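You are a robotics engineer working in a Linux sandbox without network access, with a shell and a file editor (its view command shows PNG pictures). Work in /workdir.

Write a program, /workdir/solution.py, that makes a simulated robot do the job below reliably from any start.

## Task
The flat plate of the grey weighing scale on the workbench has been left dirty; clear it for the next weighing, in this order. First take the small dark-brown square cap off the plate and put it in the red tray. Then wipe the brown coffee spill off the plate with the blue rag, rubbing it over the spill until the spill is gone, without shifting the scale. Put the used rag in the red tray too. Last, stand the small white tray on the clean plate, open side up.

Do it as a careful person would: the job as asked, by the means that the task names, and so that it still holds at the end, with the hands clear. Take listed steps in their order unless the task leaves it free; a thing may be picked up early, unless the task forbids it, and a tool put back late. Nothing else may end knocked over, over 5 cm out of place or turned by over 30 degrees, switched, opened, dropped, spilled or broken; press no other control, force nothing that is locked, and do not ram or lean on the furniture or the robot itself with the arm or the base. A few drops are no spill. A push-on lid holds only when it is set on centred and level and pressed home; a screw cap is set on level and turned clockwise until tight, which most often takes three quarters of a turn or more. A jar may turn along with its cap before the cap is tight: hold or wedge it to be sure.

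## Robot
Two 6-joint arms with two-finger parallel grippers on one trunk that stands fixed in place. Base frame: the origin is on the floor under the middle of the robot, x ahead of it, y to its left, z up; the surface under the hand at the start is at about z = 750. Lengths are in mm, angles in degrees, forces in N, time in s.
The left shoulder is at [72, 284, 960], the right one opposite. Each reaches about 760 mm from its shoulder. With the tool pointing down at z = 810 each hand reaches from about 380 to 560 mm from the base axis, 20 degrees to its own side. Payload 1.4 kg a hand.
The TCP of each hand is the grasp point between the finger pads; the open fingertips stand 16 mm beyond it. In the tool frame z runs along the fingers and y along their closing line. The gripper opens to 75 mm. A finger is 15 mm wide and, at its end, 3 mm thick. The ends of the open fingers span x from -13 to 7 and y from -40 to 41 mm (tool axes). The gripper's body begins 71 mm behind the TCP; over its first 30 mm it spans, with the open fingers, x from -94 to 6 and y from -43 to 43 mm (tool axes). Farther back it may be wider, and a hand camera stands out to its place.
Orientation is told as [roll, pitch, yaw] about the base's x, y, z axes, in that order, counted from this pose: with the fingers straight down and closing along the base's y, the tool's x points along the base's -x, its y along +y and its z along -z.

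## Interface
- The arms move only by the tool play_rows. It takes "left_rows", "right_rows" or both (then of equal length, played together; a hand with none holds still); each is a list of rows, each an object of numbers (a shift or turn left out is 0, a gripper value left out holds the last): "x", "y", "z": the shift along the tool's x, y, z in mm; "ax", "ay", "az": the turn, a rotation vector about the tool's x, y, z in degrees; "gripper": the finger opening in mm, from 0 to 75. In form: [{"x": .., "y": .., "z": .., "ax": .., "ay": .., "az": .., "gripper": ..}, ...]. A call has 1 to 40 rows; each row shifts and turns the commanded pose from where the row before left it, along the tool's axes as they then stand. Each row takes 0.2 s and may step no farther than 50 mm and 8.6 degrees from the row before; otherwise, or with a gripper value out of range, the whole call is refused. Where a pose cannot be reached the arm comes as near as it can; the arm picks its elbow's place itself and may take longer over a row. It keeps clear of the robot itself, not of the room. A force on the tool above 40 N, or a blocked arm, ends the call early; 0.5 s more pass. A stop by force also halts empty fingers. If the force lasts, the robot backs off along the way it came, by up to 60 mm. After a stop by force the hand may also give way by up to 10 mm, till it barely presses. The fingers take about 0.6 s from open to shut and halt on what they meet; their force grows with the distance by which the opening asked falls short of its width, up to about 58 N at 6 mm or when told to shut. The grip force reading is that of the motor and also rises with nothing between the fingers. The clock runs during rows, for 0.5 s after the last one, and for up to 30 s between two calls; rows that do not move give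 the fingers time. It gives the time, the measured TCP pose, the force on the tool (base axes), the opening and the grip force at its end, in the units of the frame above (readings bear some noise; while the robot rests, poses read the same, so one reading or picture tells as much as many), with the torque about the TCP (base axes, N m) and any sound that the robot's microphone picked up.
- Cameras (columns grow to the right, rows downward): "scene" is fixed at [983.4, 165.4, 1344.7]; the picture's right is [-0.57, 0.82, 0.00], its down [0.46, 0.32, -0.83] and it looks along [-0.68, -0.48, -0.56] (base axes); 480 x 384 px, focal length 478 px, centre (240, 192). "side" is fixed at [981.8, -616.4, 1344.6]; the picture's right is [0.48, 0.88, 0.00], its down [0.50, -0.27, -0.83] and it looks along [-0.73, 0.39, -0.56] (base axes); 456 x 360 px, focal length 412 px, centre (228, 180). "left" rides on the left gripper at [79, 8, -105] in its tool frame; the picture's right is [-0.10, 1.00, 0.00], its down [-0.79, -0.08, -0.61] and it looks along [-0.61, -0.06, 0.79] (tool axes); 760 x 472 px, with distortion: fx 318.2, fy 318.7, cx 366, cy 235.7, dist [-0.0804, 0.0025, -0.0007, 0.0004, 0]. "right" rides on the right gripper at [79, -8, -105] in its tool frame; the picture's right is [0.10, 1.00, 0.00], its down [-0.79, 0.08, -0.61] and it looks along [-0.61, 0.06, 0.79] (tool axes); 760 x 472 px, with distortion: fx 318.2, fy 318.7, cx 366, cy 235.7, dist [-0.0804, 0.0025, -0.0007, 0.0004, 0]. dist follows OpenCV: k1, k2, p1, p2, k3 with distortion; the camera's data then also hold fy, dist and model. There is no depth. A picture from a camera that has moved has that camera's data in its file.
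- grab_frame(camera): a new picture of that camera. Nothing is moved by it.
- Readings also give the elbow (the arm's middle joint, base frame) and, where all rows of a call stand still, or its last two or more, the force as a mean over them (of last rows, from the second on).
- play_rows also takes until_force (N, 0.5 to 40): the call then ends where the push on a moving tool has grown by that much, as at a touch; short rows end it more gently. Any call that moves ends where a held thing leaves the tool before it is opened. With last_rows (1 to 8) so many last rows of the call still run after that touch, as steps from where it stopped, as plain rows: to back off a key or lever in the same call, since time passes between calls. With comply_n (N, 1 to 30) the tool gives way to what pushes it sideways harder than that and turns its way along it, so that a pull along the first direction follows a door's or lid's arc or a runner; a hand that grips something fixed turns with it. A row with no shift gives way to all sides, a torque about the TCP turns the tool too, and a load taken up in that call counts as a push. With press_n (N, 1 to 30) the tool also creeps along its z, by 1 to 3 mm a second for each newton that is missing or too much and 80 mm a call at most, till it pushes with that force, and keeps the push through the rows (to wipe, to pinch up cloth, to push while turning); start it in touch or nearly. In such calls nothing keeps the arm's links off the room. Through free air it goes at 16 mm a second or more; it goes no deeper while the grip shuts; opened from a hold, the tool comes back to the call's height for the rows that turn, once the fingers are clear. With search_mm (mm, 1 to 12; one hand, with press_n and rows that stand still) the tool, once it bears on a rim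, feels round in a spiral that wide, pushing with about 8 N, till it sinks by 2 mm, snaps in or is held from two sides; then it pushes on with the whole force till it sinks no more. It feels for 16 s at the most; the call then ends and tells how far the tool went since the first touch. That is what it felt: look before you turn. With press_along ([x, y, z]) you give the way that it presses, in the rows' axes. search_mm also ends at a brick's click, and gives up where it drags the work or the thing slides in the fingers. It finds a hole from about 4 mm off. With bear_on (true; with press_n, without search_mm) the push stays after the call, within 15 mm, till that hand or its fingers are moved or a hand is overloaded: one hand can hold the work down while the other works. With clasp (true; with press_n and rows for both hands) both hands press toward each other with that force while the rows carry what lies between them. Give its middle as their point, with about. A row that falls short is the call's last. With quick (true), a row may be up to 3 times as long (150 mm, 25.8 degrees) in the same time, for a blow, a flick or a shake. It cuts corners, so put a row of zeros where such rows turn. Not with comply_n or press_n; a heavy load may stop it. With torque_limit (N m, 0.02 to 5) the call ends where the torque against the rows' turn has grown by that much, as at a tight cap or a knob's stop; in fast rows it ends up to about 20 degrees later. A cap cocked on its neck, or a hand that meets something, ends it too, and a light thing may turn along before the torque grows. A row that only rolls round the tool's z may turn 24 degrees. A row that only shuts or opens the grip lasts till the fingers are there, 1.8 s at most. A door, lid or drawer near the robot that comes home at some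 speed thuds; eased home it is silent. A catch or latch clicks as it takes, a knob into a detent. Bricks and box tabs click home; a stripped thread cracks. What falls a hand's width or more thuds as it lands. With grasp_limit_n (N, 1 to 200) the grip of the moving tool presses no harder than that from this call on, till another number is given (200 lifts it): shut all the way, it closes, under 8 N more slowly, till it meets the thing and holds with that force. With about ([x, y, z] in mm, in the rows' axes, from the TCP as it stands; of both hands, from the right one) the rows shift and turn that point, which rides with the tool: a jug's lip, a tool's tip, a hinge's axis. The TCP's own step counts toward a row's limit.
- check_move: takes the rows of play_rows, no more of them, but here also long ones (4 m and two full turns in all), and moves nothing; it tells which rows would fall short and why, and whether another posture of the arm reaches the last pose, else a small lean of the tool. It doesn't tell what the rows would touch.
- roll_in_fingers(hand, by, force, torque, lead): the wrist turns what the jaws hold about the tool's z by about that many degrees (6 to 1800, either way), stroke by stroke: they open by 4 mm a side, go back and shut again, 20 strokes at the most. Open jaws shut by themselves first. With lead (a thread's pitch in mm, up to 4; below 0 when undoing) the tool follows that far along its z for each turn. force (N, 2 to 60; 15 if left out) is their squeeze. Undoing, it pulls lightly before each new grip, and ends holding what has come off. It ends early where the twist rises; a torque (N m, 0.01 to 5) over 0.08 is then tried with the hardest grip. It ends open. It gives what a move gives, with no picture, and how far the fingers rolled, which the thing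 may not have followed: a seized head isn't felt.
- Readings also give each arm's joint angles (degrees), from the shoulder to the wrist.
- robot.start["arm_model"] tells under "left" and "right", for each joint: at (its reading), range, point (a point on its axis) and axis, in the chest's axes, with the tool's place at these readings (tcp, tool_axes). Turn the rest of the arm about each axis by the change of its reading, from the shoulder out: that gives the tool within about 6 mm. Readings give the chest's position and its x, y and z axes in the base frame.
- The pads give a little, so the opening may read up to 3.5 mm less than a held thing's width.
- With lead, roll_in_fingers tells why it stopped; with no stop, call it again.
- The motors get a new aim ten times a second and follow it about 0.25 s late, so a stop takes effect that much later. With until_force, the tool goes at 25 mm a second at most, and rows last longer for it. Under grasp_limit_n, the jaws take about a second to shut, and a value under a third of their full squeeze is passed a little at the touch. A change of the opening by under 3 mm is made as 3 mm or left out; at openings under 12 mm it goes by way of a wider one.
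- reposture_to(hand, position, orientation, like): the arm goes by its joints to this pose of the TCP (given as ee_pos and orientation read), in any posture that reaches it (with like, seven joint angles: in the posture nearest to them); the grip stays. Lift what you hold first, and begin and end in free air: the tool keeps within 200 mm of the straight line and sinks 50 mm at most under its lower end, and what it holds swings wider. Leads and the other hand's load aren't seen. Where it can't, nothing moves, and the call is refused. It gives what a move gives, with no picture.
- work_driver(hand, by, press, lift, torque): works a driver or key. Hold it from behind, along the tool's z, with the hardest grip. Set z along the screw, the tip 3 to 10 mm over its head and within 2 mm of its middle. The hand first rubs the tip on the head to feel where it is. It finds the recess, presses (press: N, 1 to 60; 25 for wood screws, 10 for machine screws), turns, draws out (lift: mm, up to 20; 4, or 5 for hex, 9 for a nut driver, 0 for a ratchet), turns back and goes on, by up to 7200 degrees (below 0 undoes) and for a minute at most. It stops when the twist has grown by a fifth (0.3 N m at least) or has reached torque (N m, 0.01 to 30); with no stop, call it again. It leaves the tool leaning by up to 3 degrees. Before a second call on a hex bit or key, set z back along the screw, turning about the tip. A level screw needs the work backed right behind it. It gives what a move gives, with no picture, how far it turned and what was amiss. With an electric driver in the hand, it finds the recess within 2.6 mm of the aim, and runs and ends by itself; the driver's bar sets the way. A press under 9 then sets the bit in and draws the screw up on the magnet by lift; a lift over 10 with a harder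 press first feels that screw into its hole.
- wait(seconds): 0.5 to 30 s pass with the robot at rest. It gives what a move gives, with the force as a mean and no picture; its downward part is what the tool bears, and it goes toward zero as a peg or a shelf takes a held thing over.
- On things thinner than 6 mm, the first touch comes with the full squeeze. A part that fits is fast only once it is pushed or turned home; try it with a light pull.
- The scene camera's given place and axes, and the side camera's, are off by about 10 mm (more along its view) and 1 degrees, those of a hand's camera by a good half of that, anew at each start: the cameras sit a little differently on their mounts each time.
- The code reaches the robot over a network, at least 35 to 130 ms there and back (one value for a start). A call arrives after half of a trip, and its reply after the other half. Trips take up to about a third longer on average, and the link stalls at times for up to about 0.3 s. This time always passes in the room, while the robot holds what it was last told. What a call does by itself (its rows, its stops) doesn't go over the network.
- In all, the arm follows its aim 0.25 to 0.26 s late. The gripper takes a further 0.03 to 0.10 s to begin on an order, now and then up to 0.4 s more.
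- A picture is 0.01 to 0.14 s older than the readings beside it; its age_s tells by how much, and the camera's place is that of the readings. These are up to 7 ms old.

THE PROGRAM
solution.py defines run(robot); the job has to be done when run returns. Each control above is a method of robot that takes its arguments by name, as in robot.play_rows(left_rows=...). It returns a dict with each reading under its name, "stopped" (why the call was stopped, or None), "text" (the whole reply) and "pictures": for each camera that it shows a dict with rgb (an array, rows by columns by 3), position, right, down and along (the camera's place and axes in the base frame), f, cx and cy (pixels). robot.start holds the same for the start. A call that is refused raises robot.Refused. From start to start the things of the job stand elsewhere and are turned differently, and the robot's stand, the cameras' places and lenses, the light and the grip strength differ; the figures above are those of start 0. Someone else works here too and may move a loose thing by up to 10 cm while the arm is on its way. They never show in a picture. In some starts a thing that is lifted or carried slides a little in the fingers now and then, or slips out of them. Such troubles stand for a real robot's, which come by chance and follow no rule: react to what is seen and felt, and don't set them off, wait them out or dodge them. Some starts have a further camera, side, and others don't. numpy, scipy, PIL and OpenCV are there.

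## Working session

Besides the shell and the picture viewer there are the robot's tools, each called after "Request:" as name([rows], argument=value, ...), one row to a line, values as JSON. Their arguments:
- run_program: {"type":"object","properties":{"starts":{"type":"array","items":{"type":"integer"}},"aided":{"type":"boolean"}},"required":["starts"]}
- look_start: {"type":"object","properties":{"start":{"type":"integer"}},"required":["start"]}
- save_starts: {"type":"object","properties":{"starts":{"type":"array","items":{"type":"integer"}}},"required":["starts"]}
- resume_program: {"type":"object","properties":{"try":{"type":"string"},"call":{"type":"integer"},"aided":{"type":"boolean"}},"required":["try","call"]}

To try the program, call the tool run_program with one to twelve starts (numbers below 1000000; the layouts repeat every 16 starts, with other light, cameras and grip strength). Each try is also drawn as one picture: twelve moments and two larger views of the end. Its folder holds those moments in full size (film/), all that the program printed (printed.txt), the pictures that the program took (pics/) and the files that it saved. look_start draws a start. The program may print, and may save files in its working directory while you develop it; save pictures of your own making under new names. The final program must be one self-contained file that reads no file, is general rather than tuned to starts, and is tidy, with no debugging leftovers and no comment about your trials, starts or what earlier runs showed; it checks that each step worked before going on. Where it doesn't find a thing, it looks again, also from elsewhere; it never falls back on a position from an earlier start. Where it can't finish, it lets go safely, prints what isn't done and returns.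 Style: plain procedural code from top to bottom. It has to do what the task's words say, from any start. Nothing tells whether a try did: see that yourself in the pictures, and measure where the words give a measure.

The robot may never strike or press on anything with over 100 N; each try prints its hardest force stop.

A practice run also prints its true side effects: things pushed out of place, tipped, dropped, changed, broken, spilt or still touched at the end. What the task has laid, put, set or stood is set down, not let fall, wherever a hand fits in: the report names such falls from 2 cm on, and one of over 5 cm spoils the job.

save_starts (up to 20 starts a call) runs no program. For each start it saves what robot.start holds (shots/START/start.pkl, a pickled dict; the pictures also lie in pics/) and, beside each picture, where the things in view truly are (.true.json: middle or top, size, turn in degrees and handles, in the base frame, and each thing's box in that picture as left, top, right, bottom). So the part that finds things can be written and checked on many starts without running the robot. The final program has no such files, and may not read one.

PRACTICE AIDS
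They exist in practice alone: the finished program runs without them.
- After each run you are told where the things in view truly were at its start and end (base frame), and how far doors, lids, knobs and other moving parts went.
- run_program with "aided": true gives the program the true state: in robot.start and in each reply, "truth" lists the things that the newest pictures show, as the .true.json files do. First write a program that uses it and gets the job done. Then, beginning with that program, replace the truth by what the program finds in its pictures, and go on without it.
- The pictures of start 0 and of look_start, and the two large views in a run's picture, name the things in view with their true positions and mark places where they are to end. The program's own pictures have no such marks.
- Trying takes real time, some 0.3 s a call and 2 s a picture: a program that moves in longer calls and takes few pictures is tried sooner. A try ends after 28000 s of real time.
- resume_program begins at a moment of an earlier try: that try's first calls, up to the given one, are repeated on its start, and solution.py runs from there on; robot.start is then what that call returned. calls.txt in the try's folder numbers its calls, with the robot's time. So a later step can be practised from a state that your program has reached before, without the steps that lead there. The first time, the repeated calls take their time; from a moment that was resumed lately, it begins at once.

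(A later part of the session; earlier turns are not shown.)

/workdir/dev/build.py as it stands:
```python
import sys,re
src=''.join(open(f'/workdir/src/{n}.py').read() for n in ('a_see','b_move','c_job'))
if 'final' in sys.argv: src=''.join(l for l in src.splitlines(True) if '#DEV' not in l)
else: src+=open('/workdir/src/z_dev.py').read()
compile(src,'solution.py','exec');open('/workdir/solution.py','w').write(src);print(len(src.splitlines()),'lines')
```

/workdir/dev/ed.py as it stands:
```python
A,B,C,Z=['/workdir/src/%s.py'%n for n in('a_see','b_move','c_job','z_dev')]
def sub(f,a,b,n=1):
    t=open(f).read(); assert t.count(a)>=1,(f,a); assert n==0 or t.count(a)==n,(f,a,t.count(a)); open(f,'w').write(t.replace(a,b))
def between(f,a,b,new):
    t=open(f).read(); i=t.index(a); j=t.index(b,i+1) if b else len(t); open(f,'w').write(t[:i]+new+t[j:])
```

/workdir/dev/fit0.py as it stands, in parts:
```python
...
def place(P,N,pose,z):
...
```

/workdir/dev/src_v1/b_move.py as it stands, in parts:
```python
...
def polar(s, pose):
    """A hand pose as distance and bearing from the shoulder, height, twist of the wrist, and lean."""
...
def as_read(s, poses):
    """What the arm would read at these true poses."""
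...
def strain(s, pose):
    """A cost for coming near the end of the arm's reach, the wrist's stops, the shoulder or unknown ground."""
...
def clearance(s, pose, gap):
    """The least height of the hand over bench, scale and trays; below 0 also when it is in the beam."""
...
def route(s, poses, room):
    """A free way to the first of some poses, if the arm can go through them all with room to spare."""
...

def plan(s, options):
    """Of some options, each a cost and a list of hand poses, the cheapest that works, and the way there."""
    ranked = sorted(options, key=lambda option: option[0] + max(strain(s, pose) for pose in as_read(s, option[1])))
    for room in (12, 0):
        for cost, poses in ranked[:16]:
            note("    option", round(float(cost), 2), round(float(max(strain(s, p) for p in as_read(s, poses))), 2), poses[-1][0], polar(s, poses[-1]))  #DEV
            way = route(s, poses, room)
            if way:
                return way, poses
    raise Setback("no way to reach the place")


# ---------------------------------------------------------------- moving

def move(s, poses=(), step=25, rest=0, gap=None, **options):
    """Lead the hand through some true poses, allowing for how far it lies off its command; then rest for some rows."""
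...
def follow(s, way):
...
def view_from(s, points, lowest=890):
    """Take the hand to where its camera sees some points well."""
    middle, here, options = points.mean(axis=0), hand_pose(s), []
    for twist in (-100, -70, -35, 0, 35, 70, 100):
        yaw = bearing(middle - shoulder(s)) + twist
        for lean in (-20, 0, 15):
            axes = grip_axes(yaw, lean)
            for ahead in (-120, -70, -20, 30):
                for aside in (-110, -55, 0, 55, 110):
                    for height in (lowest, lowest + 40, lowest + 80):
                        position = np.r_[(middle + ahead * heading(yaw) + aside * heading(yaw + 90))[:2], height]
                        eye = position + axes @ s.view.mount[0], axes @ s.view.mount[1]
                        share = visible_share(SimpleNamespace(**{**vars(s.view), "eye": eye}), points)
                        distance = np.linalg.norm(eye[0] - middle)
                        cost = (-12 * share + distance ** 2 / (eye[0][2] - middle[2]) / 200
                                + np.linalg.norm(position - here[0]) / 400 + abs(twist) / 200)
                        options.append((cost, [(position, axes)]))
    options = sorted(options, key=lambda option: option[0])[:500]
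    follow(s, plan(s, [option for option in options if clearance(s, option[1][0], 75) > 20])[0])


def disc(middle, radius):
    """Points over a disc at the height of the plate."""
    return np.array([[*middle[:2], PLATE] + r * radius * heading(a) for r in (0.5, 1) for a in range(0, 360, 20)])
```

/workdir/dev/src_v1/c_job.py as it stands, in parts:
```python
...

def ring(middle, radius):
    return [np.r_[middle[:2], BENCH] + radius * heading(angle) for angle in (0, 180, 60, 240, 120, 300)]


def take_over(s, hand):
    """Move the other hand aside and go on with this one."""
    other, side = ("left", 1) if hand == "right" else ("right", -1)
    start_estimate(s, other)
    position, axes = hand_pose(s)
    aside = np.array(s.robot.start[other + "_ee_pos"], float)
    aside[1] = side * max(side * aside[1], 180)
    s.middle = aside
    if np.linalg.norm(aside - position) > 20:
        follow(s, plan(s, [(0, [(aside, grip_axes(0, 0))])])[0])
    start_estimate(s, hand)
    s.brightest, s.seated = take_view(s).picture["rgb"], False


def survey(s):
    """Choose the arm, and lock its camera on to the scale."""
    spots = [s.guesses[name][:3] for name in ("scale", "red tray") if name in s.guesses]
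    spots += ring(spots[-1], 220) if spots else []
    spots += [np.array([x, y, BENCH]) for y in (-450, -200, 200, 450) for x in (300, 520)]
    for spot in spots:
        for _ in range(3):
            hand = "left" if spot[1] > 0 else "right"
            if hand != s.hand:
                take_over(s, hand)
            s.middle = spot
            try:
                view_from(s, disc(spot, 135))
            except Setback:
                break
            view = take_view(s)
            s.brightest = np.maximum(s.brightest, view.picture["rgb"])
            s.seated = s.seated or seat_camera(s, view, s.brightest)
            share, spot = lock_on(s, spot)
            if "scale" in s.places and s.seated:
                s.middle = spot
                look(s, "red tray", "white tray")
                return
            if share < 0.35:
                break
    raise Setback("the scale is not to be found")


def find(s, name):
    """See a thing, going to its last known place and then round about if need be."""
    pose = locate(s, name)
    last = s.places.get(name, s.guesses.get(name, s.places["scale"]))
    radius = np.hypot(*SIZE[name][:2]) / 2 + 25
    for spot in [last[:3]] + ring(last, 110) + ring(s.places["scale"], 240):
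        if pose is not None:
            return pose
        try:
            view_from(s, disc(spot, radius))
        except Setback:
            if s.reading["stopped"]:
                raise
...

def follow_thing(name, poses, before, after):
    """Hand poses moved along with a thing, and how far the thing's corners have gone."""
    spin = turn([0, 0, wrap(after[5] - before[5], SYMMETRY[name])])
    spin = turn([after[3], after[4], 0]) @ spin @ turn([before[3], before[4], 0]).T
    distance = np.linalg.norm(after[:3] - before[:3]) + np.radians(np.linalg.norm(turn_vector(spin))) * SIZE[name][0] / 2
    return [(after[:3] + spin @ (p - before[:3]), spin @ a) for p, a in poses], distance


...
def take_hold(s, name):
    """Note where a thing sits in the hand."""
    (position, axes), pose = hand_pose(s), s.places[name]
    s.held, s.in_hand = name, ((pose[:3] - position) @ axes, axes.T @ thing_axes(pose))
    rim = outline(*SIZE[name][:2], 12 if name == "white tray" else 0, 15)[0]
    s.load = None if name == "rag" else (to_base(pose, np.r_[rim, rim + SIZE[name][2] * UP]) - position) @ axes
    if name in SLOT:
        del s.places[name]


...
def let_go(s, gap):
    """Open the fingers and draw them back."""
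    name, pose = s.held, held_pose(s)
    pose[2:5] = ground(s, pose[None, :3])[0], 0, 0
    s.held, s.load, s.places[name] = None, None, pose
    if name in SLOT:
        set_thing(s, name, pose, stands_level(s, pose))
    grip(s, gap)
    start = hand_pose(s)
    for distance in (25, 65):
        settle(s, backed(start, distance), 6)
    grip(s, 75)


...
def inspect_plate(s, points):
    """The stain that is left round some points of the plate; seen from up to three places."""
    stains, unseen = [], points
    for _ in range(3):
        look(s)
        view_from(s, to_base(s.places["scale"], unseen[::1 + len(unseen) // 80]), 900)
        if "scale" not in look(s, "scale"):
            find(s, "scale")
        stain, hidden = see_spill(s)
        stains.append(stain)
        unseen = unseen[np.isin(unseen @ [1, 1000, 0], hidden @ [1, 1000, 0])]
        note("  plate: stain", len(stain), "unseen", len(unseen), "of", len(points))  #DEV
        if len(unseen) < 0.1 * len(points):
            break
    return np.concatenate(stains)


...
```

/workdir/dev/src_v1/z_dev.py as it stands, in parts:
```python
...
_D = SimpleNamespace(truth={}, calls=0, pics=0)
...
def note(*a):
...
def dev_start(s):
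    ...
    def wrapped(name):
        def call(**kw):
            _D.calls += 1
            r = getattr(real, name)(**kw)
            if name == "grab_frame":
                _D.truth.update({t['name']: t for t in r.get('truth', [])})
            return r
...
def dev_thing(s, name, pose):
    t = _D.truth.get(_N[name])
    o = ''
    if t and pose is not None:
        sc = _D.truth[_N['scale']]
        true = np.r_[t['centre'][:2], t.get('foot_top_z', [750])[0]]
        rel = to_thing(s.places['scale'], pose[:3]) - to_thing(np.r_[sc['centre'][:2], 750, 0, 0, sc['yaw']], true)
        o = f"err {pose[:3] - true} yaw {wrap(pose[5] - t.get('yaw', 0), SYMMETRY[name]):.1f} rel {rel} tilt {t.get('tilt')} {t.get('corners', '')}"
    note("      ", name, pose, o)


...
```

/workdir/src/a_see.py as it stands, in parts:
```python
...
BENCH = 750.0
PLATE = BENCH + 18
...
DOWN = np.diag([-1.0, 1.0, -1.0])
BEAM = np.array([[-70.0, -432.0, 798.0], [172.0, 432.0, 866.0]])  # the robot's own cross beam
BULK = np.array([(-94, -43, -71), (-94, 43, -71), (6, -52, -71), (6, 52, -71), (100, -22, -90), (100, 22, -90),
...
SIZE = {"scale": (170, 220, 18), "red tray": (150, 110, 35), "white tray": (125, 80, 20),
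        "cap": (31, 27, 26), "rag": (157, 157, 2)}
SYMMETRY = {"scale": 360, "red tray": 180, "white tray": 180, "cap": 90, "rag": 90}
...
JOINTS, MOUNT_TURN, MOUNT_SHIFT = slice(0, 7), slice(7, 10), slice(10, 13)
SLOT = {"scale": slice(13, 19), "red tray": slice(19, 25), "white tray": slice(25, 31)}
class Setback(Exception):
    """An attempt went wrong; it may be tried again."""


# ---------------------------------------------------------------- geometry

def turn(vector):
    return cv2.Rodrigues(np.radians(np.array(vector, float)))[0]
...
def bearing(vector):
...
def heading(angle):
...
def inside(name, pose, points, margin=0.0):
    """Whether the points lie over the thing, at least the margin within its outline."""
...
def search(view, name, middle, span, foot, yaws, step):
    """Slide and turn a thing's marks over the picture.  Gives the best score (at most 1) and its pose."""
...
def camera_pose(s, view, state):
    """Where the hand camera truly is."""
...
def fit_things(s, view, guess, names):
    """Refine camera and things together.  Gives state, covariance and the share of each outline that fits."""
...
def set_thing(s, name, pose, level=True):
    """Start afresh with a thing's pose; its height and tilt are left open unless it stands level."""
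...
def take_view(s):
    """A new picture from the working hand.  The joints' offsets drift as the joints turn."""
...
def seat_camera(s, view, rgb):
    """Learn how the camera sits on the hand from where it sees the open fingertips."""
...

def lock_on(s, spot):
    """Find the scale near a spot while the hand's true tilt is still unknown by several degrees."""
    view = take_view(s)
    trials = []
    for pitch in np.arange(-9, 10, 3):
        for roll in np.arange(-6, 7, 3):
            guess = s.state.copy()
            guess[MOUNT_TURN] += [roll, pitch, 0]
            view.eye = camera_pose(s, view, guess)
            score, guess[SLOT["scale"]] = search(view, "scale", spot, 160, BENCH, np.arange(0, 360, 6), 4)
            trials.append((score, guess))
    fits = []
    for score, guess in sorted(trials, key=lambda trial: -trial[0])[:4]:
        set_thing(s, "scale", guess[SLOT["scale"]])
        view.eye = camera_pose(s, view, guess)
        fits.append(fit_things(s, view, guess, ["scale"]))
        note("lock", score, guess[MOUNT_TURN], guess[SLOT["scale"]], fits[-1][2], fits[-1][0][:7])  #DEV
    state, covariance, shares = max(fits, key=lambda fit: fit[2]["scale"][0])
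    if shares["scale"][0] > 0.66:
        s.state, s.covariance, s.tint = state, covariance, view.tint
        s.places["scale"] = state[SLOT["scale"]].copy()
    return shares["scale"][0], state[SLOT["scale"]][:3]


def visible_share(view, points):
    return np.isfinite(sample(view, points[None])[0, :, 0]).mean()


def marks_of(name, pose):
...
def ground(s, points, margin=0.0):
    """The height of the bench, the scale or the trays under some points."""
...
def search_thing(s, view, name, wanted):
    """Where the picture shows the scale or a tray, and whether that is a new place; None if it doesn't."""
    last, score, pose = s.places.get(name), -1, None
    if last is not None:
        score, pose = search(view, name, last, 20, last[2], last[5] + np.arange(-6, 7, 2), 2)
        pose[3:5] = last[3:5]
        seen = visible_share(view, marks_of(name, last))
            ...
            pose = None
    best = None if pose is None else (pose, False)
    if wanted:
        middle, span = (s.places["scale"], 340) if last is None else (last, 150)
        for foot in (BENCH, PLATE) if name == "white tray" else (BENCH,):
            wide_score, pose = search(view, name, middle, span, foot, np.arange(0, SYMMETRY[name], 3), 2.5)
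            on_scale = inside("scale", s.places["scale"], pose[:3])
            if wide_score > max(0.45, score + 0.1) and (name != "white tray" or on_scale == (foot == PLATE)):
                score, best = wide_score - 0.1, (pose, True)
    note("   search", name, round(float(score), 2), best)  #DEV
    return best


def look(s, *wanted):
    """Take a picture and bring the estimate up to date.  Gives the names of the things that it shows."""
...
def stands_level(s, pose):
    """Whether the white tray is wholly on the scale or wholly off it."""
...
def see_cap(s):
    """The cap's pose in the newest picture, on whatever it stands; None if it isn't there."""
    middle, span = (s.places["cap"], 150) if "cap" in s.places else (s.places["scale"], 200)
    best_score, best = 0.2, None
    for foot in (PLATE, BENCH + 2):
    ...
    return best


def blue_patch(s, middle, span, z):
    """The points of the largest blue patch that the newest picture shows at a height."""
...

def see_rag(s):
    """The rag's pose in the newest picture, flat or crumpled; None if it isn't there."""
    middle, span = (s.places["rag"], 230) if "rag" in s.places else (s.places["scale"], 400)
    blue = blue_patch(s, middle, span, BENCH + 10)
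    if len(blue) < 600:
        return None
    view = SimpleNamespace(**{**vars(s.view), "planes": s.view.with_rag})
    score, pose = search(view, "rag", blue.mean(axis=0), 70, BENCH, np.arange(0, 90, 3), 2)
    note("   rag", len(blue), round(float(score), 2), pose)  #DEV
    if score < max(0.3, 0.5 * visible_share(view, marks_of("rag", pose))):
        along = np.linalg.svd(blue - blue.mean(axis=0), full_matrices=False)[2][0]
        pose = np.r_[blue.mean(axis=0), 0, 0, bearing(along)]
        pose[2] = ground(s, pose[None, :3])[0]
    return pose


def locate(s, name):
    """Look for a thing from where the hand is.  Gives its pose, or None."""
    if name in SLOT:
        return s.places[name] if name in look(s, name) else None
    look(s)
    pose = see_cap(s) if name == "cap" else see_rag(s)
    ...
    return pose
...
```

```bash
cd /workdir && python3 - <<'E'
import sys;sys.path.insert(0,'dev')
from ed import *
sub(A,"[[-70.0, -432.0, 798.0], [172.0, 432.0, 866.0]]","[[-70.0, -430.0, 797.0], [170.0, 430.0, 865.0]]")
between(A,"def lock_on(","def visible_share(",'''def lock_on(s, spot):
    """Find the red tray near a spot while the hand's true tilt is still unknown by several degrees."""
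    name, view, trials, fits = "red tray", s.view, [], []
    for pitch in np.arange(-9, 10, 3):
        for roll in np.arange(-6, 7, 3):
            guess = s.state.copy()
            guess[MOUNT_TURN] += [roll, pitch, 0]
            view.eye = camera_pose(s, view, guess)
            score, guess[SLOT[name]] = search(view, name, spot, 180, BENCH, np.arange(0, 180, 6), 4)
            trials.append((score, guess))
    for score, guess in sorted(trials, key=lambda trial: -trial[0])[:4]:
        set_thing(s, name, guess[SLOT[name]])
        view.eye = camera_pose(s, view, guess)
        fits.append(fit_things(s, view, guess, [name]))
        note("lock", score, guess[MOUNT_TURN], guess[SLOT[name]], fits[-1][2], fits[-1][0][:7])  #DEV
    state, covariance, shares = max(fits, key=lambda fit: fit[2][name][0])
    if shares[name][0] > 0.7:
        s.state, s.covariance, s.tint = state, covariance, view.tint
        s.places[name] = state[SLOT[name]].copy()
    return shares[name][0], state[SLOT[name]][:3]


''')
between(A,"    if wanted:\n        middle, span = (s.places[\"scale\"], 340)","    note(\"   search\"",'''    if wanted:
        middle, span = (s.middle, 340) if last is None else (last, 150)
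        for foot in (BENCH, PLATE) if name == "white tray" else (BENCH,):
            wide_score, pose = search(view, name, middle, span, foot, np.arange(0, SYMMETRY[name], 3), 2.5)
            least = max(0.25, 0.6 * visible_share(view, marks_of(name, pose))) if name == "scale" else 0.45
            fitting = name != "white tray" or inside("scale", s.places["scale"], pose[:3]) == (foot == PLATE)
            note("   wide", name, round(float(wide_score), 2), round(least, 2), pose)  #DEV
            if fitting and wide_score > max(least, score + 0.1):
                score, best = wide_score - 0.1, (pose, True)
''')
between(A,"def see_rag(","def locate(",'''def see_rag(s):
    """The rag's pose in the newest picture, flat or crumpled; None if it isn't there."""
    last = s.places.get("rag")
    blue = blue_patch(s, *((s.middle, 400) if last is None else (last, 230)), BENCH + 10)
    if len(blue) < 400:
        return None
    view = SimpleNamespace(**{**vars(s.view), "planes": s.view.with_rag})
    score, pose = search(view, "rag", blue.mean(axis=0), 80, BENCH, np.arange(0, 90, 3), 2)
    seen = visible_share(view, marks_of("rag", pose))
    note("   rag", len(blue), round(float(score), 2), round(seen, 2), pose)  #DEV
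    if score > max(0.25 if last is None else 0.12, 0.45 * seen):
        return pose
    if last is not None and np.sum(np.linalg.norm(blue[:, :2] - last[:2], axis=1) < 25) > 200:
        return last
    along = np.linalg.svd(blue - blue.mean(axis=0), full_matrices=False)[2][0]
    return np.r_[blue.mean(axis=0)[:2], ground(s, blue.mean(axis=0)[None])[0], 0, 0, bearing(along)]


''')
between(C,"def ring(","def take_over(",'''def ring(middle, radius, first=0):
    return [np.r_[middle[:2], BENCH] + radius * heading(first + angle) for angle in (0, 60, -60, 120, -120, 180)]


''')
between(C,"def survey(","def follow_thing(",'''def survey(s):
    """Choose the arm, lock its camera on to the red tray, and find the scale."""
    spots = [s.guesses[name][:3] for name in ("red tray", "scale") if name in s.guesses]
    spots += ring(spots[0], 150) if spots else []
    spots += [np.array([x, y, BENCH]) for y in (-200, 200, -450, 450) for x in (300, 520)]
    for spot in spots:
        for _ in range(3):
            hand = "left" if s.guesses.get("scale", spot)[1] > 0 else "right"
            if hand != s.hand:
                take_over(s, hand)
            s.middle = s.guesses.get("scale", spot)[:3]
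            if not view_from(s, disc(spot, 125), 930):
                break
            view = take_view(s)
            s.brightest = np.maximum(s.brightest, view.picture["rgb"])
            s.seated = s.seated or seat_camera(s, view, s.brightest)
            share, spot = lock_on(s, spot)
            if "red tray" in s.places and s.seated:
                s.middle = find(s, "scale")[:3]
                return
            if share < 0.3:
                break
    raise Setback("the red tray is not to be found")


def find(s, name):
    """See a thing, going to its last known place and then round about if need be."""
    pose, last = locate(s, name), s.places.get(name, s.guesses.get(name))
    middle, radius = s.places.get("scale", s.places["red tray"]), np.hypot(*SIZE[name][:2]) / 2 + 25
    spots = [] if last is None else [last[:3]] + ring(last, 100)
    spots += [middle[:3]] * (name == "cap") + ring(middle, 220, bearing(middle[:2] - s.places["red tray"][:2]))
    for count, spot in enumerate(spots):
        if pose is None and view_from(s, disc(spot, radius)):
            if count > 0 and name in ("cap", "rag", "white tray"):
                s.places.pop(name, None)
            pose = locate(s, name)
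    if pose is None:
        raise Setback(f"the {name} is not to be found")
    return pose


''')
between(B,"def plan(","# ---------------------------------------------------------------- moving",'''def plan(s, options):
    """Of some options, each a cost and a list of hand poses, the cheapest that works, and the way there."""
    ranked = sorted(options, key=lambda option: option[0] + max(strain(s, pose) for pose in as_read(s, option[1])))
    for room in (12, 0):
        for cost, poses in ranked[:16]:
            note("    option", round(float(cost), 2), round(float(max(strain(s, p) for p in as_read(s, poses))), 2), poses[-1][0], polar(s, poses[-1]))  #DEV
            way = route(s, poses, room)
            if way:
                return way, poses
        if all(len(poses) == 1 for _, poses in ranked):
            break
    raise OutOfReach("no way to reach the place")


''')
sub(A,'''    """An attempt went wrong; it may be tried again."""
''','''    """An attempt went wrong; it may be tried again."""


class OutOfReach(Setback):
    """The arm has no way to a place."""
''')
sub(B,'''    """Take the hand to where its camera sees some points well."""''','''    """Take the hand to where its camera sees some points well, if there is such a place."""''')
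between(B,"                        options.append((cost, [(position, axes)]))","def disc(",'''                        if share > 0.25 and abs(polar(s, (position, axes))[1]) < 115:
                            options.append((cost, [(position, axes)]))
    options = sorted(options, key=lambda option: option[0])[:500]
    try:
        follow(s, plan(s, [option for option in options if clearance(s, option[1][0], 75) > 20])[0])
    except OutOfReach:
        return False
    return True


''')
sub(C,'''    s.held, s.load, s.places[name] = None, None, pose
    if name in SLOT:
        set_thing(s, name, pose, stands_level(s, pose))
''','''    s.held, s.load, s.guesses[name] = None, None, pose
    if name in SLOT:
        s.places[name] = pose
        set_thing(s, name, pose, stands_level(s, pose))
''')
sub(C,'''    if name in SLOT:
        del s.places[name]
''','''    del s.places[name]
''')
sub(A,'''    middle, span = (s.places["cap"], 150) if "cap" in s.places else (s.places["scale"], 200)
''','''    middle, span = s.places.get("cap", s.guesses.get("cap", s.places["scale"])), 200
''')
sub(A,'''*((s.middle, 400) if last is None else (last, 230))''','''*((s.guesses.get("rag", s.middle), 300) if last is None else (last, 230))''')
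sub(C,'''        if "scale" not in look(s, "scale"):
''','''        if "scale" not in look(s, "scale", "white tray"):
''')
sub(Z,'''            _D.calls += 1
''','''            _D.calls += 1
            if _D.calls > 420:
                raise RuntimeError("dev call limit")
''')
E
python3 dev/build.py
```

```text
1327 lines
```

Request:
run_program(starts=[1,2], aided=true)

```text
start 1: the program crashed; ended at 14 s after 9 calls; force stops 0; side effects: none; picture: runs/011_start1/film.png
truly, at the start (base frame, mm): square bottle cap middle [205.0, 300.0, 781.0], turned 61.0 degrees; reject tray middle [247.0, 124.0, 767.0], turned -48.0 degrees; cleaning rag middle [375.0, 245.0, 751.0], its own corners [[261.0, 242.0, 751.0], [374.0, 134.0, 751.0], [485.0, 245.0, 753.0], [371.0, 354.0, 751.0]], 100% lying open; weighing tray middle [55.0, 501.0, 760.0], turned -7.0 degrees; kitchen scale pan top [204.0, 345.0, 768.0], turned -45.0 degrees; kitchen scale middle [191.0, 332.0, 759.0], turned -45.0 degrees; kitchen scale tare button middle [169.0, 233.0, 769.0], slid to -0.0 (shut 0.0, open 2.0); middle press air lever middle [145.0, 614.0, 794.0], turned to 0.0 degrees (shut 90.0, open 0.0); wand stem middle [483.0, 574.0, 763.0], turned 20.0 degrees; wand stem middle [458.0, 616.0, 763.0], turned -68.0 degrees; parts tray middle [488.0, 615.0, 762.0], turned -48.0 degrees; wand stem middle [452.0, 645.0, 763.0], turned -61.0 degrees; wand stem middle [514.0, 631.0, 763.0], turned 39.0 degrees; right press trigger middle [583.0, 192.0, 785.0], slid to -0.0 (shut 0.0, open 3.0); hex key middle [375.0, 714.0, 752.0], turned 35.0 degrees; tip tray middle [661.0, 541.0, 757.0], turned 45.0 degrees
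truly, at the end (base frame, mm): square bottle cap middle [205.0, 300.0, 781.0], turned 61.0 degrees; reject tray middle [247.0, 124.0, 767.0], turned -48.0 degrees; cleaning rag middle [375.0, 245.0, 751.0], its own corners [[261.0, 242.0, 751.0], [374.0, 134.0, 751.0], [485.0, 245.0, 753.0], [371.0, 354.0, 751.0]], 100% lying open; weighing tray middle [55.0, 501.0, 760.0], turned -7.0 degrees; kitchen scale pan top [204.0, 345.0, 768.0], turned -45.0 degrees; kitchen scale tare button middle [169.0, 233.0, 769.0], slid to -0.0 (shut 0.0, open 2.0); kitchen scale middle [191.0, 332.0, 759.0], turned -45.0 degrees; staking pin middle [563.0, 265.0, 796.0], slid to -0.0 (shut 0.0, open 6.0); right press trigger middle [583.0, 192.0, 785.0], slid to -0.0 (shut 0.0, open 3.0); middle press air lever middle [145.0, 614.0, 794.0], turned to 0.0 degrees (shut 90.0, open 0.0)
truly, parts that move: kitchen scale tare button slides from 0 (shut) to 2 (open) mm: -0 at the start, -0 to -0 on the way, -0 at the end; middle press air lever turns from 90 (shut) to 0 (open) degrees: 0 at the start, 0 to 0 on the way, 0 at the end; right press trigger slides from 0 (shut) to 3 (open) mm: -0 at the start, -0 to -0 on the way, -0 at the end; staking pin slides from 0 (shut) to 6 (open) mm: -0 at the start, -0 to -0 on the way, -0 at the end
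Traceback (most recent call last):
  File "solution.py", line 1243, in run
    step(s)
    ~~~~^^^
  File "solution.py", line 856, in survey
    s.middle = find(s, "scale")[:3]
               ~~~~^^^^^^^^^^^^
  File "solution.py", line 865, in find
    pose, last = locate(s, name), s.places.get(name, s.guesses.get(name))
                 ~~~~~~^^^^^^^^^
  File "solution.py", line 561, in locate
    return s.places[name] if name in look(s, name) else None
                                     ~~~~^^^^^^^^^
  File "solution.py", line 508, in look
    dev_look(s, found)  #DEV
    ~~~~~~~~^^^^^^^^^^
  File "solution.py", line 1306, in dev_look
    dev_thing(s, name, s.places[name])
    ~~~~~~~~~^^^^^^^^^^^^^^^^^^^^^^^^^
  File "solution.py", line 1298, in dev_thing
    rel = to_thing(s.places['scale'], pose[:3]) - to_thing(np.r_[sc['centre'][:2], 750, 0, 0, sc['yaw']], true)
                   ~~~~~~~~^^^^^^^^^
KeyError: 'scale'

start 2: the program ran to its end; ended at 345 s after 234 calls; force stops 0; side effects: none; picture: runs/011_start2/film.png
truly, at the start (base frame, mm): square bottle cap middle [365.0, -314.0, 781.0], turned -4.0 degrees; reject tray middle [220.0, -235.0, 767.0], turned -180.0 degrees; cleaning rag middle [208.0, -388.0, 751.0], its own corners [[287.0, -306.0, 751.0], [130.0, -309.0, 751.0], [131.0, -466.0, 753.0], [288.0, -463.0, 751.0]], 100% lying open; weighing tray middle [620.0, -405.0, 760.0], turned 49.0 degrees; kitchen scale pan top [400.0, -338.0, 768.0], turned -180.0 degrees; kitchen scale tare button middle [345.0, -234.0, 769.0], slid to -0.0 (shut 0.0, open 2.0); kitchen scale middle [400.0, -320.0, 759.0], turned -180.0 degrees; staking pin middle [89.0, -535.0, 796.0], slid to -0.0 (shut 0.0, open 6.0); right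 press trigger middle [23.0, -498.0, 785.0], slid to -0.0 (shut 0.0, open 3.0)
truly, at the end (base frame, mm): square bottle cap middle [221.0, -210.0, 767.0], turned 92.0 degrees; reject tray middle [220.0, -235.0, 767.0], turned 180.0 degrees; cleaning rag middle [234.0, -253.0, 770.0], its own corners [[291.0, -234.0, 761.0], [178.0, -253.0, 756.0], [256.0, -282.0, 777.0], [276.0, -286.0, 763.0]], 26% lying open; weighing tray middle [405.0, -335.0, 778.0], turned 0.0 degrees; kitchen scale pan top [400.0, -338.0, 768.0], turned 180.0 degrees; kitchen scale tare button middle [345.0, -234.0, 769.0], slid to -0.0 (shut 0.0, open 2.0); kitchen scale middle [400.0, -320.0, 759.0], turned 180.0 degrees; right press trigger middle [23.0, -498.0, 785.0], slid to -0.0 (shut 0.0, open 3.0); middle press air lever middle [632.0, -487.0, 794.0], turned to -0.0 degrees (shut 90.0, open 0.0); wand stem middle [364.0, -697.0, 763.0], turned -115.0 degrees
truly, parts that move: kitchen scale tare button slides from 0 (shut) to 2 (open) mm: -0 at the start, -0 to -0 on the way, -0 at the end; staking pin slides from 0 (shut) to 6 (open) mm: -0 at the start, -0 to -0 on the way, -0 at the end; right press trigger slides from 0 (shut) to 3 (open) mm: -0 at the start, -0 to -0 on the way, -0 at the end; middle press air lever turns from 90 (shut) to 0 (open) degrees: 0 at the start, 0 to 0 on the way, -0 at the end
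Done: cap and rag are in the red tray, and the white tray stands on the clean plate.
```

```bash
cd /workdir && sed -i "s/    if t and pose is not None:/    if t and pose is not None and 'scale' in s.places and _N['scale'] in _D.truth:/" src/z_dev.py && python3 dev/build.py && cat runs/011_start1/log.txt | cut -c1-200 | tail -16; cat > dev/brief.sh <<'E'
#!/bin/bash
# short form of a run's log
grep -v "search\|option\|check \|wide\|   fit \|   cap \|^lock\|\] look\|^       scale\|^       red tray\|^       white" /workdir/runs/$1/log.txt | sed 's/ tilt .*//; s/\[ */[/g; s/  */ /g' | cut -c1-${2:-150}
E
chmod +x dev/brief.sh; dev/brief.sh 011_start2 | grep -v move; grep -c "check " runs/011_start2/log.txt
```

```text
1327 lines
  [2] 5.5 move [290.3 -95.4 975.8] [-41.7  -0.5   0.1  -0. ] off [ 0.  -1.7  2.5] F [1.2, 1.8, 0.5] gap 75.0 0.1   
  [3] 7.3 move [ 273.2 -180.2  979.3] [-29.   -0.1  -0.3   0. ] off [-1.2  0.2 -1. ] F [3.5, 2.0, 1.7] gap 75.0 0.1   
    option -7.08 0.0 [226.2 246.5 970. ] [174.6 -17.9  10.  -58.2  -0.  -20.    0. ]
      check 0 0 6 7 every row is in reach
  [6] 10.0 move [264.5 283.6 972.3] [-45.5  -0.2 -13.2   0. ] off [-1.2 -2.5 -0.5] F [2.3, 2.3, 2.6] gap 75.0 0.0   
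  [7] 11.3 move [227.4 244.9 971. ] [-57.8   0.4 -20.2  -0.1] off [-1.2  1.6 -1. ] F [2.4, 1.9, 0.7] gap 75.0 0.0   
lock 0.84693 [-2.9 -3.  -0.1] [251. 110. 750.   0.   0. 126.] {'red tray': (np.float64(0.8225806451612904), np.float64(0.9516129032258065))} [ 0.3 -0.9  0.  -0.7 -0.4  0.6 -0.4]
lock 0.8095147 [-5.9 -3.  -0.1] [263. 110. 750.   0.   0. 126.] {'red tray': (np.float64(0.8548387096774194), np.float64(0.967741935483871))} [ 0.2 -1.   0.  -0.6 -0.6  0.6 -0.4]
lock 0.7921674 [ 0.1 -3.  -0.1] [239. 106. 750.   0.   0. 126.] {'red tray': (np.float64(0.8387096774193549), np.float64(0.9516129032258065))} [ 0.3 -0.8  0.  -1.  -0.2  0.8 -0.5]
lock 0.78494596 [-2.9  0.  -0.1] [247. 126. 750.   0.   0. 126.] {'red tray': (np.float64(0.8225806451612904), np.float64(0.967741935483871))} [ 0.5 -0.8  0.  -1.2 -0.   1.2 -0.5]
   wide scale 0.16 0.25 [535. 322. 750.   0.   0. 264.]
   search scale -1.0 None
   search red tray 0.76 (array([248.3, 116.9, 750. ,  -0. ,   0. , 127. ]), False)
   search white tray -1.0 None
   fit {'red tray': array([0.8, 0.9])}
  [9] look ['red tray'] dq [ 0.4 -0.8  0.  -0.9 -0.3  1.  -0.5] tcp err [5.1 0.7 6.6] mount [ -0.    0.1  -0.1   5.2   8.6 -10.8]
guess red tray 0.70041263 [250. -225. 750. 0. 0. 0.]
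guess scale 0.75139266 [394. -309. 750. 0. 0. 186.]
guess white tray 0.67030054 [630. -393. 750. 0. 0. 48.]
guess rag 0.95825356 [222. -377. 750. 0. 0. 0.]
===== find the scale
===== put the cap in the red tray
 approach cap 2.0000586011591195
 close in cap 0.0
 close in cap 1.2500192462915216
 close in cap 2.142797351382846
 approach red tray 7.459248827999966
===== wipe the plate and put the rag in the red tray
 brown max 0.100
 plate: stain 2484 unseen 91 of 5041
 rag None 
 rag 4555 0.58 0.7 [207.9 -394.4 750. 0. 0. 0. ]
 rag [207.9 -394.4 750. 0. 0. 0. ] err [-0.1 -6.4 0. ] yaw 0.0 rel [-2. 0.2 -0.9]
 rag 1558 0.21 0.28 [206.5 -369.1 750. 0. 0. 0. ]
 rag [206.5 -369.1 750. 0. 0. 0. ] err [-1.5 18.9 0. ] yaw 0.0 rel [-0.5 -24.7 -1. ]
 approach rag 25.390458857020494
 rag 4021 0.54 0.67 [209.6 -392.8 750. 0. 0. 0. ]
 rag [209.6 -392.8 750. 0. 0. 0. ] err [1.6 -4.8 0. ] yaw 0.0 rel [-3.9 -1. -0.8]
 approach rag 23.974488548665445
 close in rag 0.0
 rag 3469 0.42 0.51 [212. -392.7 750. 0. 0. 3. ]
 rag [212. -392.7 750. 0. 0. 3. ] err [4. -4.7 0. ] yaw 3.0 rel [-6.2 -1. -0.8]
 close in rag 6.486700694888227
 rag 3028 0.34 0.42 [209. -393.4 750. 0. 0. 3. ]
 rag [209. -393.4 750. 0. 0. 3. ] err [1. -5.4 0. ] yaw 3.0 rel [-3.3 -0.3 -0.8]
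 close in rag 3.077372581522676
 approach scale 0.9409189142735461
 brown max 0.036
 plate: stain 345 unseen 4 of 2484
 approach scale 0.06814212692076803
 brown max 0.029
 plate: stain 316 unseen 0 of 2484
 approach scale 0.06943503167473085
 brown max 0.027
 plate: stain 165 unseen 0 of 2484
 approach scale 0.04029722999831811
 brown max 0.013
 plate: stain 0 unseen 48 of 2484
 approach scale 0.21111575687449
 approach red tray 2.70769047329223
 rag in tray 1002 9
 brown max 0.019
 plate: stain 0 unseen 0 of 2484
===== stand the white tray on the plate
 approach white tray 2.7503563413833483
 close in white tray 0.0
 close in white tray 1.9031062529088874
 close in white tray 2.0153260803047237
 in hand 35 38 [617. -417. 791.3 0.8 -0.1 47. ] [618.8 -412.9 788.4 3.2 1.2 48.3]
 in hand 32 38 [401.6 -347. 792.2 -1. 0.1 -0.8] [398.8 -345.3 793.1 -0.5 0.6 -1.4]
27
```

Request:
run_program(starts=[1], aided=true)

```text
start 1: the program ran to its end; ended at 197 s after 257 calls; force stops 0; side effects: rag was laid on the spill, not wiped over it; picture: runs/012_start1/film.png
truly, at the start (base frame, mm): square bottle cap middle [205.0, 300.0, 781.0], turned 61.0 degrees; reject tray middle [247.0, 124.0, 767.0], turned -48.0 degrees; cleaning rag middle [375.0, 245.0, 751.0], its own corners [[261.0, 242.0, 751.0], [374.0, 134.0, 751.0], [485.0, 245.0, 753.0], [371.0, 354.0, 751.0]], 100% lying open; weighing tray middle [55.0, 501.0, 760.0], turned -7.0 degrees; kitchen scale pan top [204.0, 345.0, 768.0], turned -45.0 degrees; kitchen scale middle [191.0, 332.0, 759.0], turned -45.0 degrees; kitchen scale tare button middle [169.0, 233.0, 769.0], slid to -0.0 (shut 0.0, open 2.0); middle press air lever middle [145.0, 614.0, 794.0], turned to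 0.0 degrees (shut 90.0, open 0.0); wand stem middle [483.0, 574.0, 763.0], turned 20.0 degrees; wand stem middle [458.0, 616.0, 763.0], turned -68.0 degrees; parts tray middle [488.0, 615.0, 762.0], turned -48.0 degrees; wand stem middle [452.0, 645.0, 763.0], turned -61.0 degrees; wand stem middle [514.0, 631.0, 763.0], turned 39.0 degrees; right press trigger middle [583.0, 192.0, 785.0], slid to -0.0 (shut 0.0, open 3.0); hex key middle [375.0, 714.0, 752.0], turned 35.0 degrees; tip tray middle [661.0, 541.0, 757.0], turned 45.0 degrees
truly, at the end (base frame, mm): square bottle cap middle [250.0, 156.0, 767.0], turned 132.0 degrees; reject tray middle [249.0, 120.0, 767.0], turned -49.0 degrees; cleaning rag middle [349.0, 278.0, 760.0], its own corners [[378.0, 331.0, 751.0], [266.0, 256.0, 753.0], [393.0, 262.0, 751.0], [393.0, 340.0, 751.0]], 41% lying open; weighing tray middle [55.0, 501.0, 760.0], turned -7.0 degrees; kitchen scale pan top [204.0, 345.0, 768.0], turned -45.0 degrees; kitchen scale middle [191.0, 332.0, 759.0], turned -45.0 degrees; kitchen scale tare button middle [169.0, 233.0, 769.0], slid to -0.0 (shut 0.0, open 2.0); staking pin middle [563.0, 265.0, 796.0], slid to -0.0 (shut 0.0, open 6.0); right press trigger middle [583.0, 192.0, 785.0], slid to -0.0 (shut 0.0, open 3.0); staking pin middle [657.0, 170.0, 796.0], slid to -0.0 (shut 0.0, open 6.0); wand stem middle [483.0, 574.0, 763.0], turned 20.0 degrees; wand stem middle [458.0, 616.0, 763.0], turned -68.0 degrees; parts tray middle [488.0, 615.0, 762.0], turned -48.0 degrees; middle press air lever middle [145.0, 614.0, 794.0], turned to 0.0 degrees (shut 90.0, open 0.0)
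truly, parts that move: kitchen scale tare button slides from 0 (shut) to 2 (open) mm: -0 at the start, -0 to -0 on the way, -0 at the end; middle press air lever turns from 90 (shut) to 0 (open) degrees: 0 at the start, 0 to 0 on the way, 0 at the end; right press trigger slides from 0 (shut) to 3 (open) mm: -0 at the start, -0 to -0 on the way, -0 at the end; staking pin slides from 0 (shut) to 6 (open) mm: -0 at the start, -0 to -0 on the way, -0 at the end
Setback while trying to wipe the plate and put the rag in the red tray: no way to reach the place
Setback while trying to wipe the plate and put the rag in the red tray: no way to reach the place
Setback while trying to wipe the plate and put the rag in the red tray: no way to reach the place
Not done: wipe the plate and put the rag in the red tray; stand the white tray on the plate
```

```bash
cd /workdir && dev/brief.sh 012_start1 | head -90; grep -n -m1 -A42 "plate: stain" runs/012_start1/log.txt | tail -3; grep -n "!!!" runs/012_start1/log.txt
```

```text
guess red tray 0.87704927 [255. 130. 750. 0. 0. 132.]
guess scale 0.31707448 [195. 342. 750. 0. 0. 318.]
guess white tray 0.44046727 [51. 490. 750. 0. 0. 174.]
guess rag 0.8813236 [359. 226. 750. 0. 0. 42.]
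===== find the scale
 [2] 4.9 move [290.2 -95.8 975.8] [-41.6 -0.5 0.1 -0. ] off [0.1 -1.3 2.5] F [2.2, 2.4, 1.0] gap 75.0 0.1 
 [3] 6.6 move [272.6 -180.3 979.2] [-29.5 0. -0.5 0. ] off [-0.6 0.3 -0.9] F [4.1, 2.5, 2.0] gap 75.0 0.1 
 [6] 9.2 move [263.3 283.4 972.4] [-45.8 0.1 -13.1 -0. ] off [-0. -2.3 -0.6] F [-1.1, 1.8, -0.6] gap 75.0 0.0 
 [7] 10.7 move [228.3 244.9 970.9] [-57.8 0.3 -20.2 -0. ] off [-2.1 1.6 -0.9] F [0.3, 0.8, -0.5] gap 75.0 0.0 
 [11] 17.0 move [242.1 244.4 924.9] [-7.7 0.5 0.5 0. ] off [4.2 1.1 2.5] F [-1.9, -0.4, -0.7] gap 75.0 0.1 
 [12] 19.4 move [257.6 248.4 888.3] [31.8 0.6 14.7 0.1] off [-1.3 -2.6 1.7] F [-5.5, -1.1, -0.9] gap 75.0 0.1 
===== put the cap in the red tray
 [20] 25.1 move [241.5 286.7 854.7] [-22.7 0.1 20.7 0. ] off [-2.4 2.5 -1.9] F [-0.1, 0.5, 2.0] gap 75.0 0.0 
 approach cap 4.91143938877055
 [22] 27.0 move [241. 286.8 852.7] [-22.2 -0.1 20.7 -0. ] off F [1.1, 0.2, 0.5] gap 56.1 0.1 
 [23] 27.9 move [236.5 282.1 851.7] [-27.9 -0.2 21.8 -0. ] off [0.8 1.5 1.1] F [4.5, 1.0, -0.7] gap 56.1 0.0 
 close in cap 0.0
 [24] 29.1 move [227.3 290.5 820.5] [-31.4 0.2 21.5 0. ] off [-1.1 0.6 -0.8] F [-0.1, -1.1, 2.4] gap 56.1 0.0 
 close in cap 0.005808588810964466
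 [26] 31.2 move [217.4 298. 793.1] [-33.2 0.1 22.2 0. ] off [-0.3 -0.8 -0.5] F [0.4, -1.3, 1.9] gap 56.1 0.0 
 close in cap 0.7500097336201174
 [28] 34.8 move [216.6 299.2 792.7] [-33.8 -0. 22.4 -0. ] off F [0.0, -0.1, -0.9] gap 30.9 16.2 
 [29] 36.0 move [214.3 298.8 824. ] [-33.6 -0. 22.4 -0. ] off [2.1 -1.5 2.5] F [2.2, -0.4, -1.9] gap 30.9 16.5 
 [32] 38.0 move [236.1 269.6 824. ] [-5.4 0.4 21.9 0.1] off [-1.5 2.3 0.4] F [-4.2, 0.4, 0.2] gap 30.9 16.1 
 [33] 39.4 move [251. 239.3 825.2] [21.9 0.5 22.8 0.1] off [-0.8 -0.3 0. ] F [-2.2, -1.1, 0.7] gap 30.9 15.8 
 [34] 40.8 move [260.5 202.5 826. ] [49.7 0.7 23.5 0.1] off [-1.2 -1.7 0.2] F [1.4, 0.8, -0.1] gap 30.9 16.6 
 [35] 42.1 move [261.2 158.6 826.2] [77.5 -0.1 22.9 -0. ] off [-0.3 0.1 0.8] F [5.4, 0.4, -1.7] gap 30.9 16.4 
 approach red tray 4.3854311112557705
 [37] 43.4 move [258.1 156.2 827.1] [77.8 0.1 22.3 0. ] off [0.2 0.3 -0.2] F [3.0, 0.1, -1.9] gap 30.9 16.2 
 [38] 44.6 move [259.8 155.5 788.4] [78.1 -0.8 21.6 -0.1] off [-1.5 0.9 -2.4] F [2.1, 0.6, 0.5] gap 30.9 16.0 
 [39] 45.4 move [259.4 155.8 788.2] [77.8 -0.4 21.9 -0.1] off [-1.1 0.6 -2.2] F [0.0, 0.5, 3.5] gap 30.9 16.5 
 [40] 47.1 move [259.3 155.5 788.2] [77.9 -0.4 22. -0.1] off F [-1.7, 1.5, 5.7] gap 30.9 16.3 press 
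 [41] 48.1 move [258.1 154.9 788.1] [78.2 -0.3 22.5 -0.1] off F [-2.0, 0.1, 4.9] gap 46.8 0.1 
 [42] 49.0 move [260.6 162.2 802.5] [76.5 0.7 22.7 0.1] off [4.6 -0.8 8.7] F [1.1, -0.5, -1.9] gap 46.8 0.1 
 [43] 49.8 move [265.3 162.9 810.5] [75.7 0. 22.5 0. ] off [-0.1 -1.5 0.6] F [-0.5, -0.9, -1.6] gap 46.8 0.0 
 [44] 50.9 move [276.1 170.1 847.9] [73.1 -0. 22.8 -0. ] off [0.4 1.7 0.2] F [-0.6, -0.7, -1.9] gap 46.8 0.2 
 [45] 51.9 move [276.3 170.6 848.9] [72.6 -0.4 22.8 -0.1] off F [0.9, -0.8, -1.7] gap 74.7 0.1 
===== wipe the plate and put the rag in the red tray
 [49] 55.9 move [315.9 272.7 888.7] [55.9 0.2 16.4 0. ] off [-1.3 -1.4 1.2] F [0.3, -0.2, -1.7] gap 74.7 0.0 
 [50] 56.9 move [317.6 301.4 901.1] [51. 0. 14.9 0. ] off [-0.4 -2.5 -1.1] F [1.5, -0.3, -1.5] gap 74.7 0.1 
 brown max 0.100
 plate: stain 2521 unseen 538 of 5041
 [54] 61.5 move [287.3 377.6 907.9] [88.8 -2.4 -12.3 0.3] off [-5.3 -7.8 -7.5] F [2.6, 0.1, 0.7] gap 74.7 0.1 
 [55] 62.7 move [270.1 385.4 901.9] [100.2 -1.2 -19.9 0.2] off [0.4 -0.7 -1.9] F [0.2, 0.9, 1.3] gap 74.7 0.0 
 brown max 0.100
 plate: stain 2376 unseen 266 of 5041
 rag None 
 [59] 67.6 move [281.1 369.3 920.1] [43.5 1. -17.6 -0.2] off [6.4 5.6 5.4] F [2.0, 2.1, 0.1] gap 74.7 0.0 
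 [60] 70.5 move [306.4 361.2 953.1] [-16.4 -0.9 -20.1 0.2] off [0.8 1.9 -2.2] F [-4.1, -1.2, -2.3] gap 74.7 0.1 
 [61] 72.9 move [319.1 355.6 970.9] [-60.9 -0.2 -18.8 0. ] off [2.5 -3. -0.9] F [-3.7, -0.5, -1.4] gap 74.7 0.0 
 rag 6132 0.88 1.0 [386.5 244.6 750. 0. 0. 45. ]
 rag [386.5 244.6 750. 0. 0. 45. ] err [11.5 -0.4 0. ] yaw -45.0 rel [3.5 0.8 -0.4]
 [64] 75.9 move [348.9 296.3 868.3] [-45.4 0.1 -13.1 -0. ] off [-5.2 4.3 -1.8] F [-3.7, 1.1, 0.7] gap 74.7 0.0 
 [65] 76.8 move [347.1 284.6 840.8] [-42.3 0.1 -10.2 -0. ] off [-0.3 -0.3 -0.5] F [0.4, 0.4, 2.2] gap 74.7 0.1 
 rag 5099 0.78 0.84 [382.9 250. 750. 0. 0. 48. ]
 rag [382.9 250. 750. 0. 0. 48. ] err [7.9 5. 0. ] yaw -42.0 rel [-4.1 1.5 -0.4]
 approach rag 10.621644512026766
 [67] 78.5 move [344.9 286.2 836.5] [-40.7 -0.3 -9.6 0. ] off F [-0.9, 0.6, 0.4] gap 59.7 0.1 
 [68] 79.2 move [340.4 287. 836.3] [-39.8 -0.3 -9.7 0. ] off [0.8 0.6 4.1] F [0.8, 0.3, -1.4] gap 59.7 0.1 
 [69] 80.0 move [341.1 286.8 840.1] [-39.7 0.1 -10.1 -0. ] off [0.1 0.8 0.2] F [1.2, 0.6, -3.1] gap 59.7 0.1 
 close in rag 0.0
 [70] 81.1 move [346.7 285.8 813.8] [-38.6 0.6 -10.6 -0.1] off [-1.2 -2. -5.9] F [0.0, 0.1, 1.8] gap 59.7 0.0 
 [71] 81.9 move [343.2 283.3 805.2] [-38.5 -0.3 -9.4 0. ] off [2.2 0.4 2.7] F [-3.5, 1.7, 0.3] gap 59.7 0.1 
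 [72] 82.6 move [344.1 283.6 805.5] [-38.3 -0.3 -9.7 0. ] off [1.4 0.2 2.3] F [2.2, -0.2, -0.1] gap 59.7 0.1 
 rag 4195 0.68 0.72 [383.6 251.4 750. 0. 0. 48. ]
 rag [383.6 251.4 750. 0. 0. 48. ] err [8.6 6.4 0. ] yaw -42.0 rel [-4.7 2.9 -0.4]
 close in rag 1.5441291503802301
 [74] 84.2 move [353.3 281.7 785.2] [-38.6 0.7 -10.7 -0.1] off [-3.7 0.3 -3.9] F [-0.3, 0.9, 2.7] gap 59.7 0.1 
 [75] 85.0 move [350.5 281.7 780.6] [-38.6 0.2 -10.2 -0. ] off [-0.9 0.3 0.7] F [0.4, 0.9, 1.2] gap 59.7 0.1 
 rag 3734 0.64 0.67 [380. 249.3 750. 0. 0. 45. ]
 rag [380. 249.3 750. 0. 0. 45. ] err [5. 4.3 0. ] yaw -45.0 rel [-5.8 -1. -0.5]
 close in rag 8.301047446783063
 [77] 86.5 move [348.9 282.3 780. ] [-40.8 0.1 -10. -0. ] off [-1.3 -0.6 1.3] F [0.6, 0.1, 0.7] gap 59.7 0.0 
 [78] 88.3 move [347. 282.3 764. ] [-40.9 -0.1 -9.7 0. ] off F [0.3, 0.6, 2.5] gap 59.7 0.1 press 
 [79] 90.0 move [347.1 282.6 763.7] [-40.9 -0.1 -9.7 0. ] off F [-1.1, 0.1, 8.2] gap 59.7 0.0 press 
 [80] 96.6 move [348.4 281.9 763.6] [-41. 0. -9.9 -0. ] off F [-1.3, -0.2, 8.9] gap 2.7 12.6 press 
 [81] 99.1 move [344.7 282.5 883.7] [-41.3 -0.7 -9.1 0.1] off [2.9 -0.8 11.3] F [4.1, -0.8, -1.3] gap 2.7 12.0 
 [82] 99.8 move [347.8 281. 895.5] [-41.3 0. -9.9 -0. ] off [-0.2 0.7 -0.5] F [-2.7, 0.6, -1.2] gap 2.7 12.4 
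!!!!! no way to reach the place
 [118] 104.1 move [349.1 282.5 892.4] [-41.3 0.7 -10.5 -0.1] off F [0.4, 0.1, 2.2] gap 2.7 11.9 press 
 [119] 105.1 move [348.7 282.3 891.4] [-41.3 0.6 -10.5 -0.1] off F [0.7, 0.8, 1.1] gap 22.8 0.1 
 [120] 106.0 move [343.1 284.7 910.3] [-41.8 0.2 -9.9 -0. ] off [2.2 0.6 5.7] F [-0.9, -0.8, -4.6] gap 22.8 0.0 
 [121] 106.8 move [345.6 284.3 917.1] [-41.8 0.7 -10.3 -0.1] off [-0.3 1. -1.1] F [4.0, -0.3, -1.2] gap 22.8 0.2 
 [122] 107.9 move [340.1 289.3 953.3] [-42.6 0.6 -10.3 -0.1] off [-0.2 0.8 2.1] F [-0.6, -0.3, -4.8] gap 22.8 0.0 
 [123] 109.1 move [340.1 289.4 953.4] [-42.6 0.6 -10.3 -0.1] off F [0.3, -1.6, -1.3] gap 74.7 0.1 
 [124] 109.8 move [340.2 289.5 953.5] [-42.6 0.6 -10.3 -0.1] off F [0.8, -1.1, -2.4] gap 74.7 0.1 
===== wipe the plate and put the rag in the red tray
 [127] 113.9 move [336.2 302. 937. ] [12.1 -0.2 -7.3 0. ] off [-4.4 0.2 -6.5] F [0.0, -0.8, 0.9] gap 74.7 0.1 
 [128] 116.9 move [322.6 318.4 901.4] [67.6 1.6 -1.8 -0. ] off [0.3 -4.1 4.7] F [3.1, 1.3, 0.6] gap 74.7 0.1 
 [129] 118.0 move [320.9 319. 900.5] [82.2 0.1 -0.1 -0. ] off [-0.3 -1.9 -0.5] F [2.7, 0.3, 0.9] gap 74.7 0.0 
217-       scale [198.3 330.9 750.2  -0.1  -0.  315.8] err [ 7.3 -1.1  0.2] yaw 0.8 rel [0. 0. 0.] tilt 0 
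218-       red tray [260.2 117.2 749.8  -0.1   0.  132. ] err [11.2 -2.8 -0.2] yaw 1.0 rel [ 2.4 -1.2 -0.7] tilt 0 
219-   rag 6132 0.88 1.0 [386.5 244.6 750.    0.    0.   45. ]
344:!!!!! no way to reach the place
523:!!!!! no way to reach the place
692:!!!!! no way to reach the place
```

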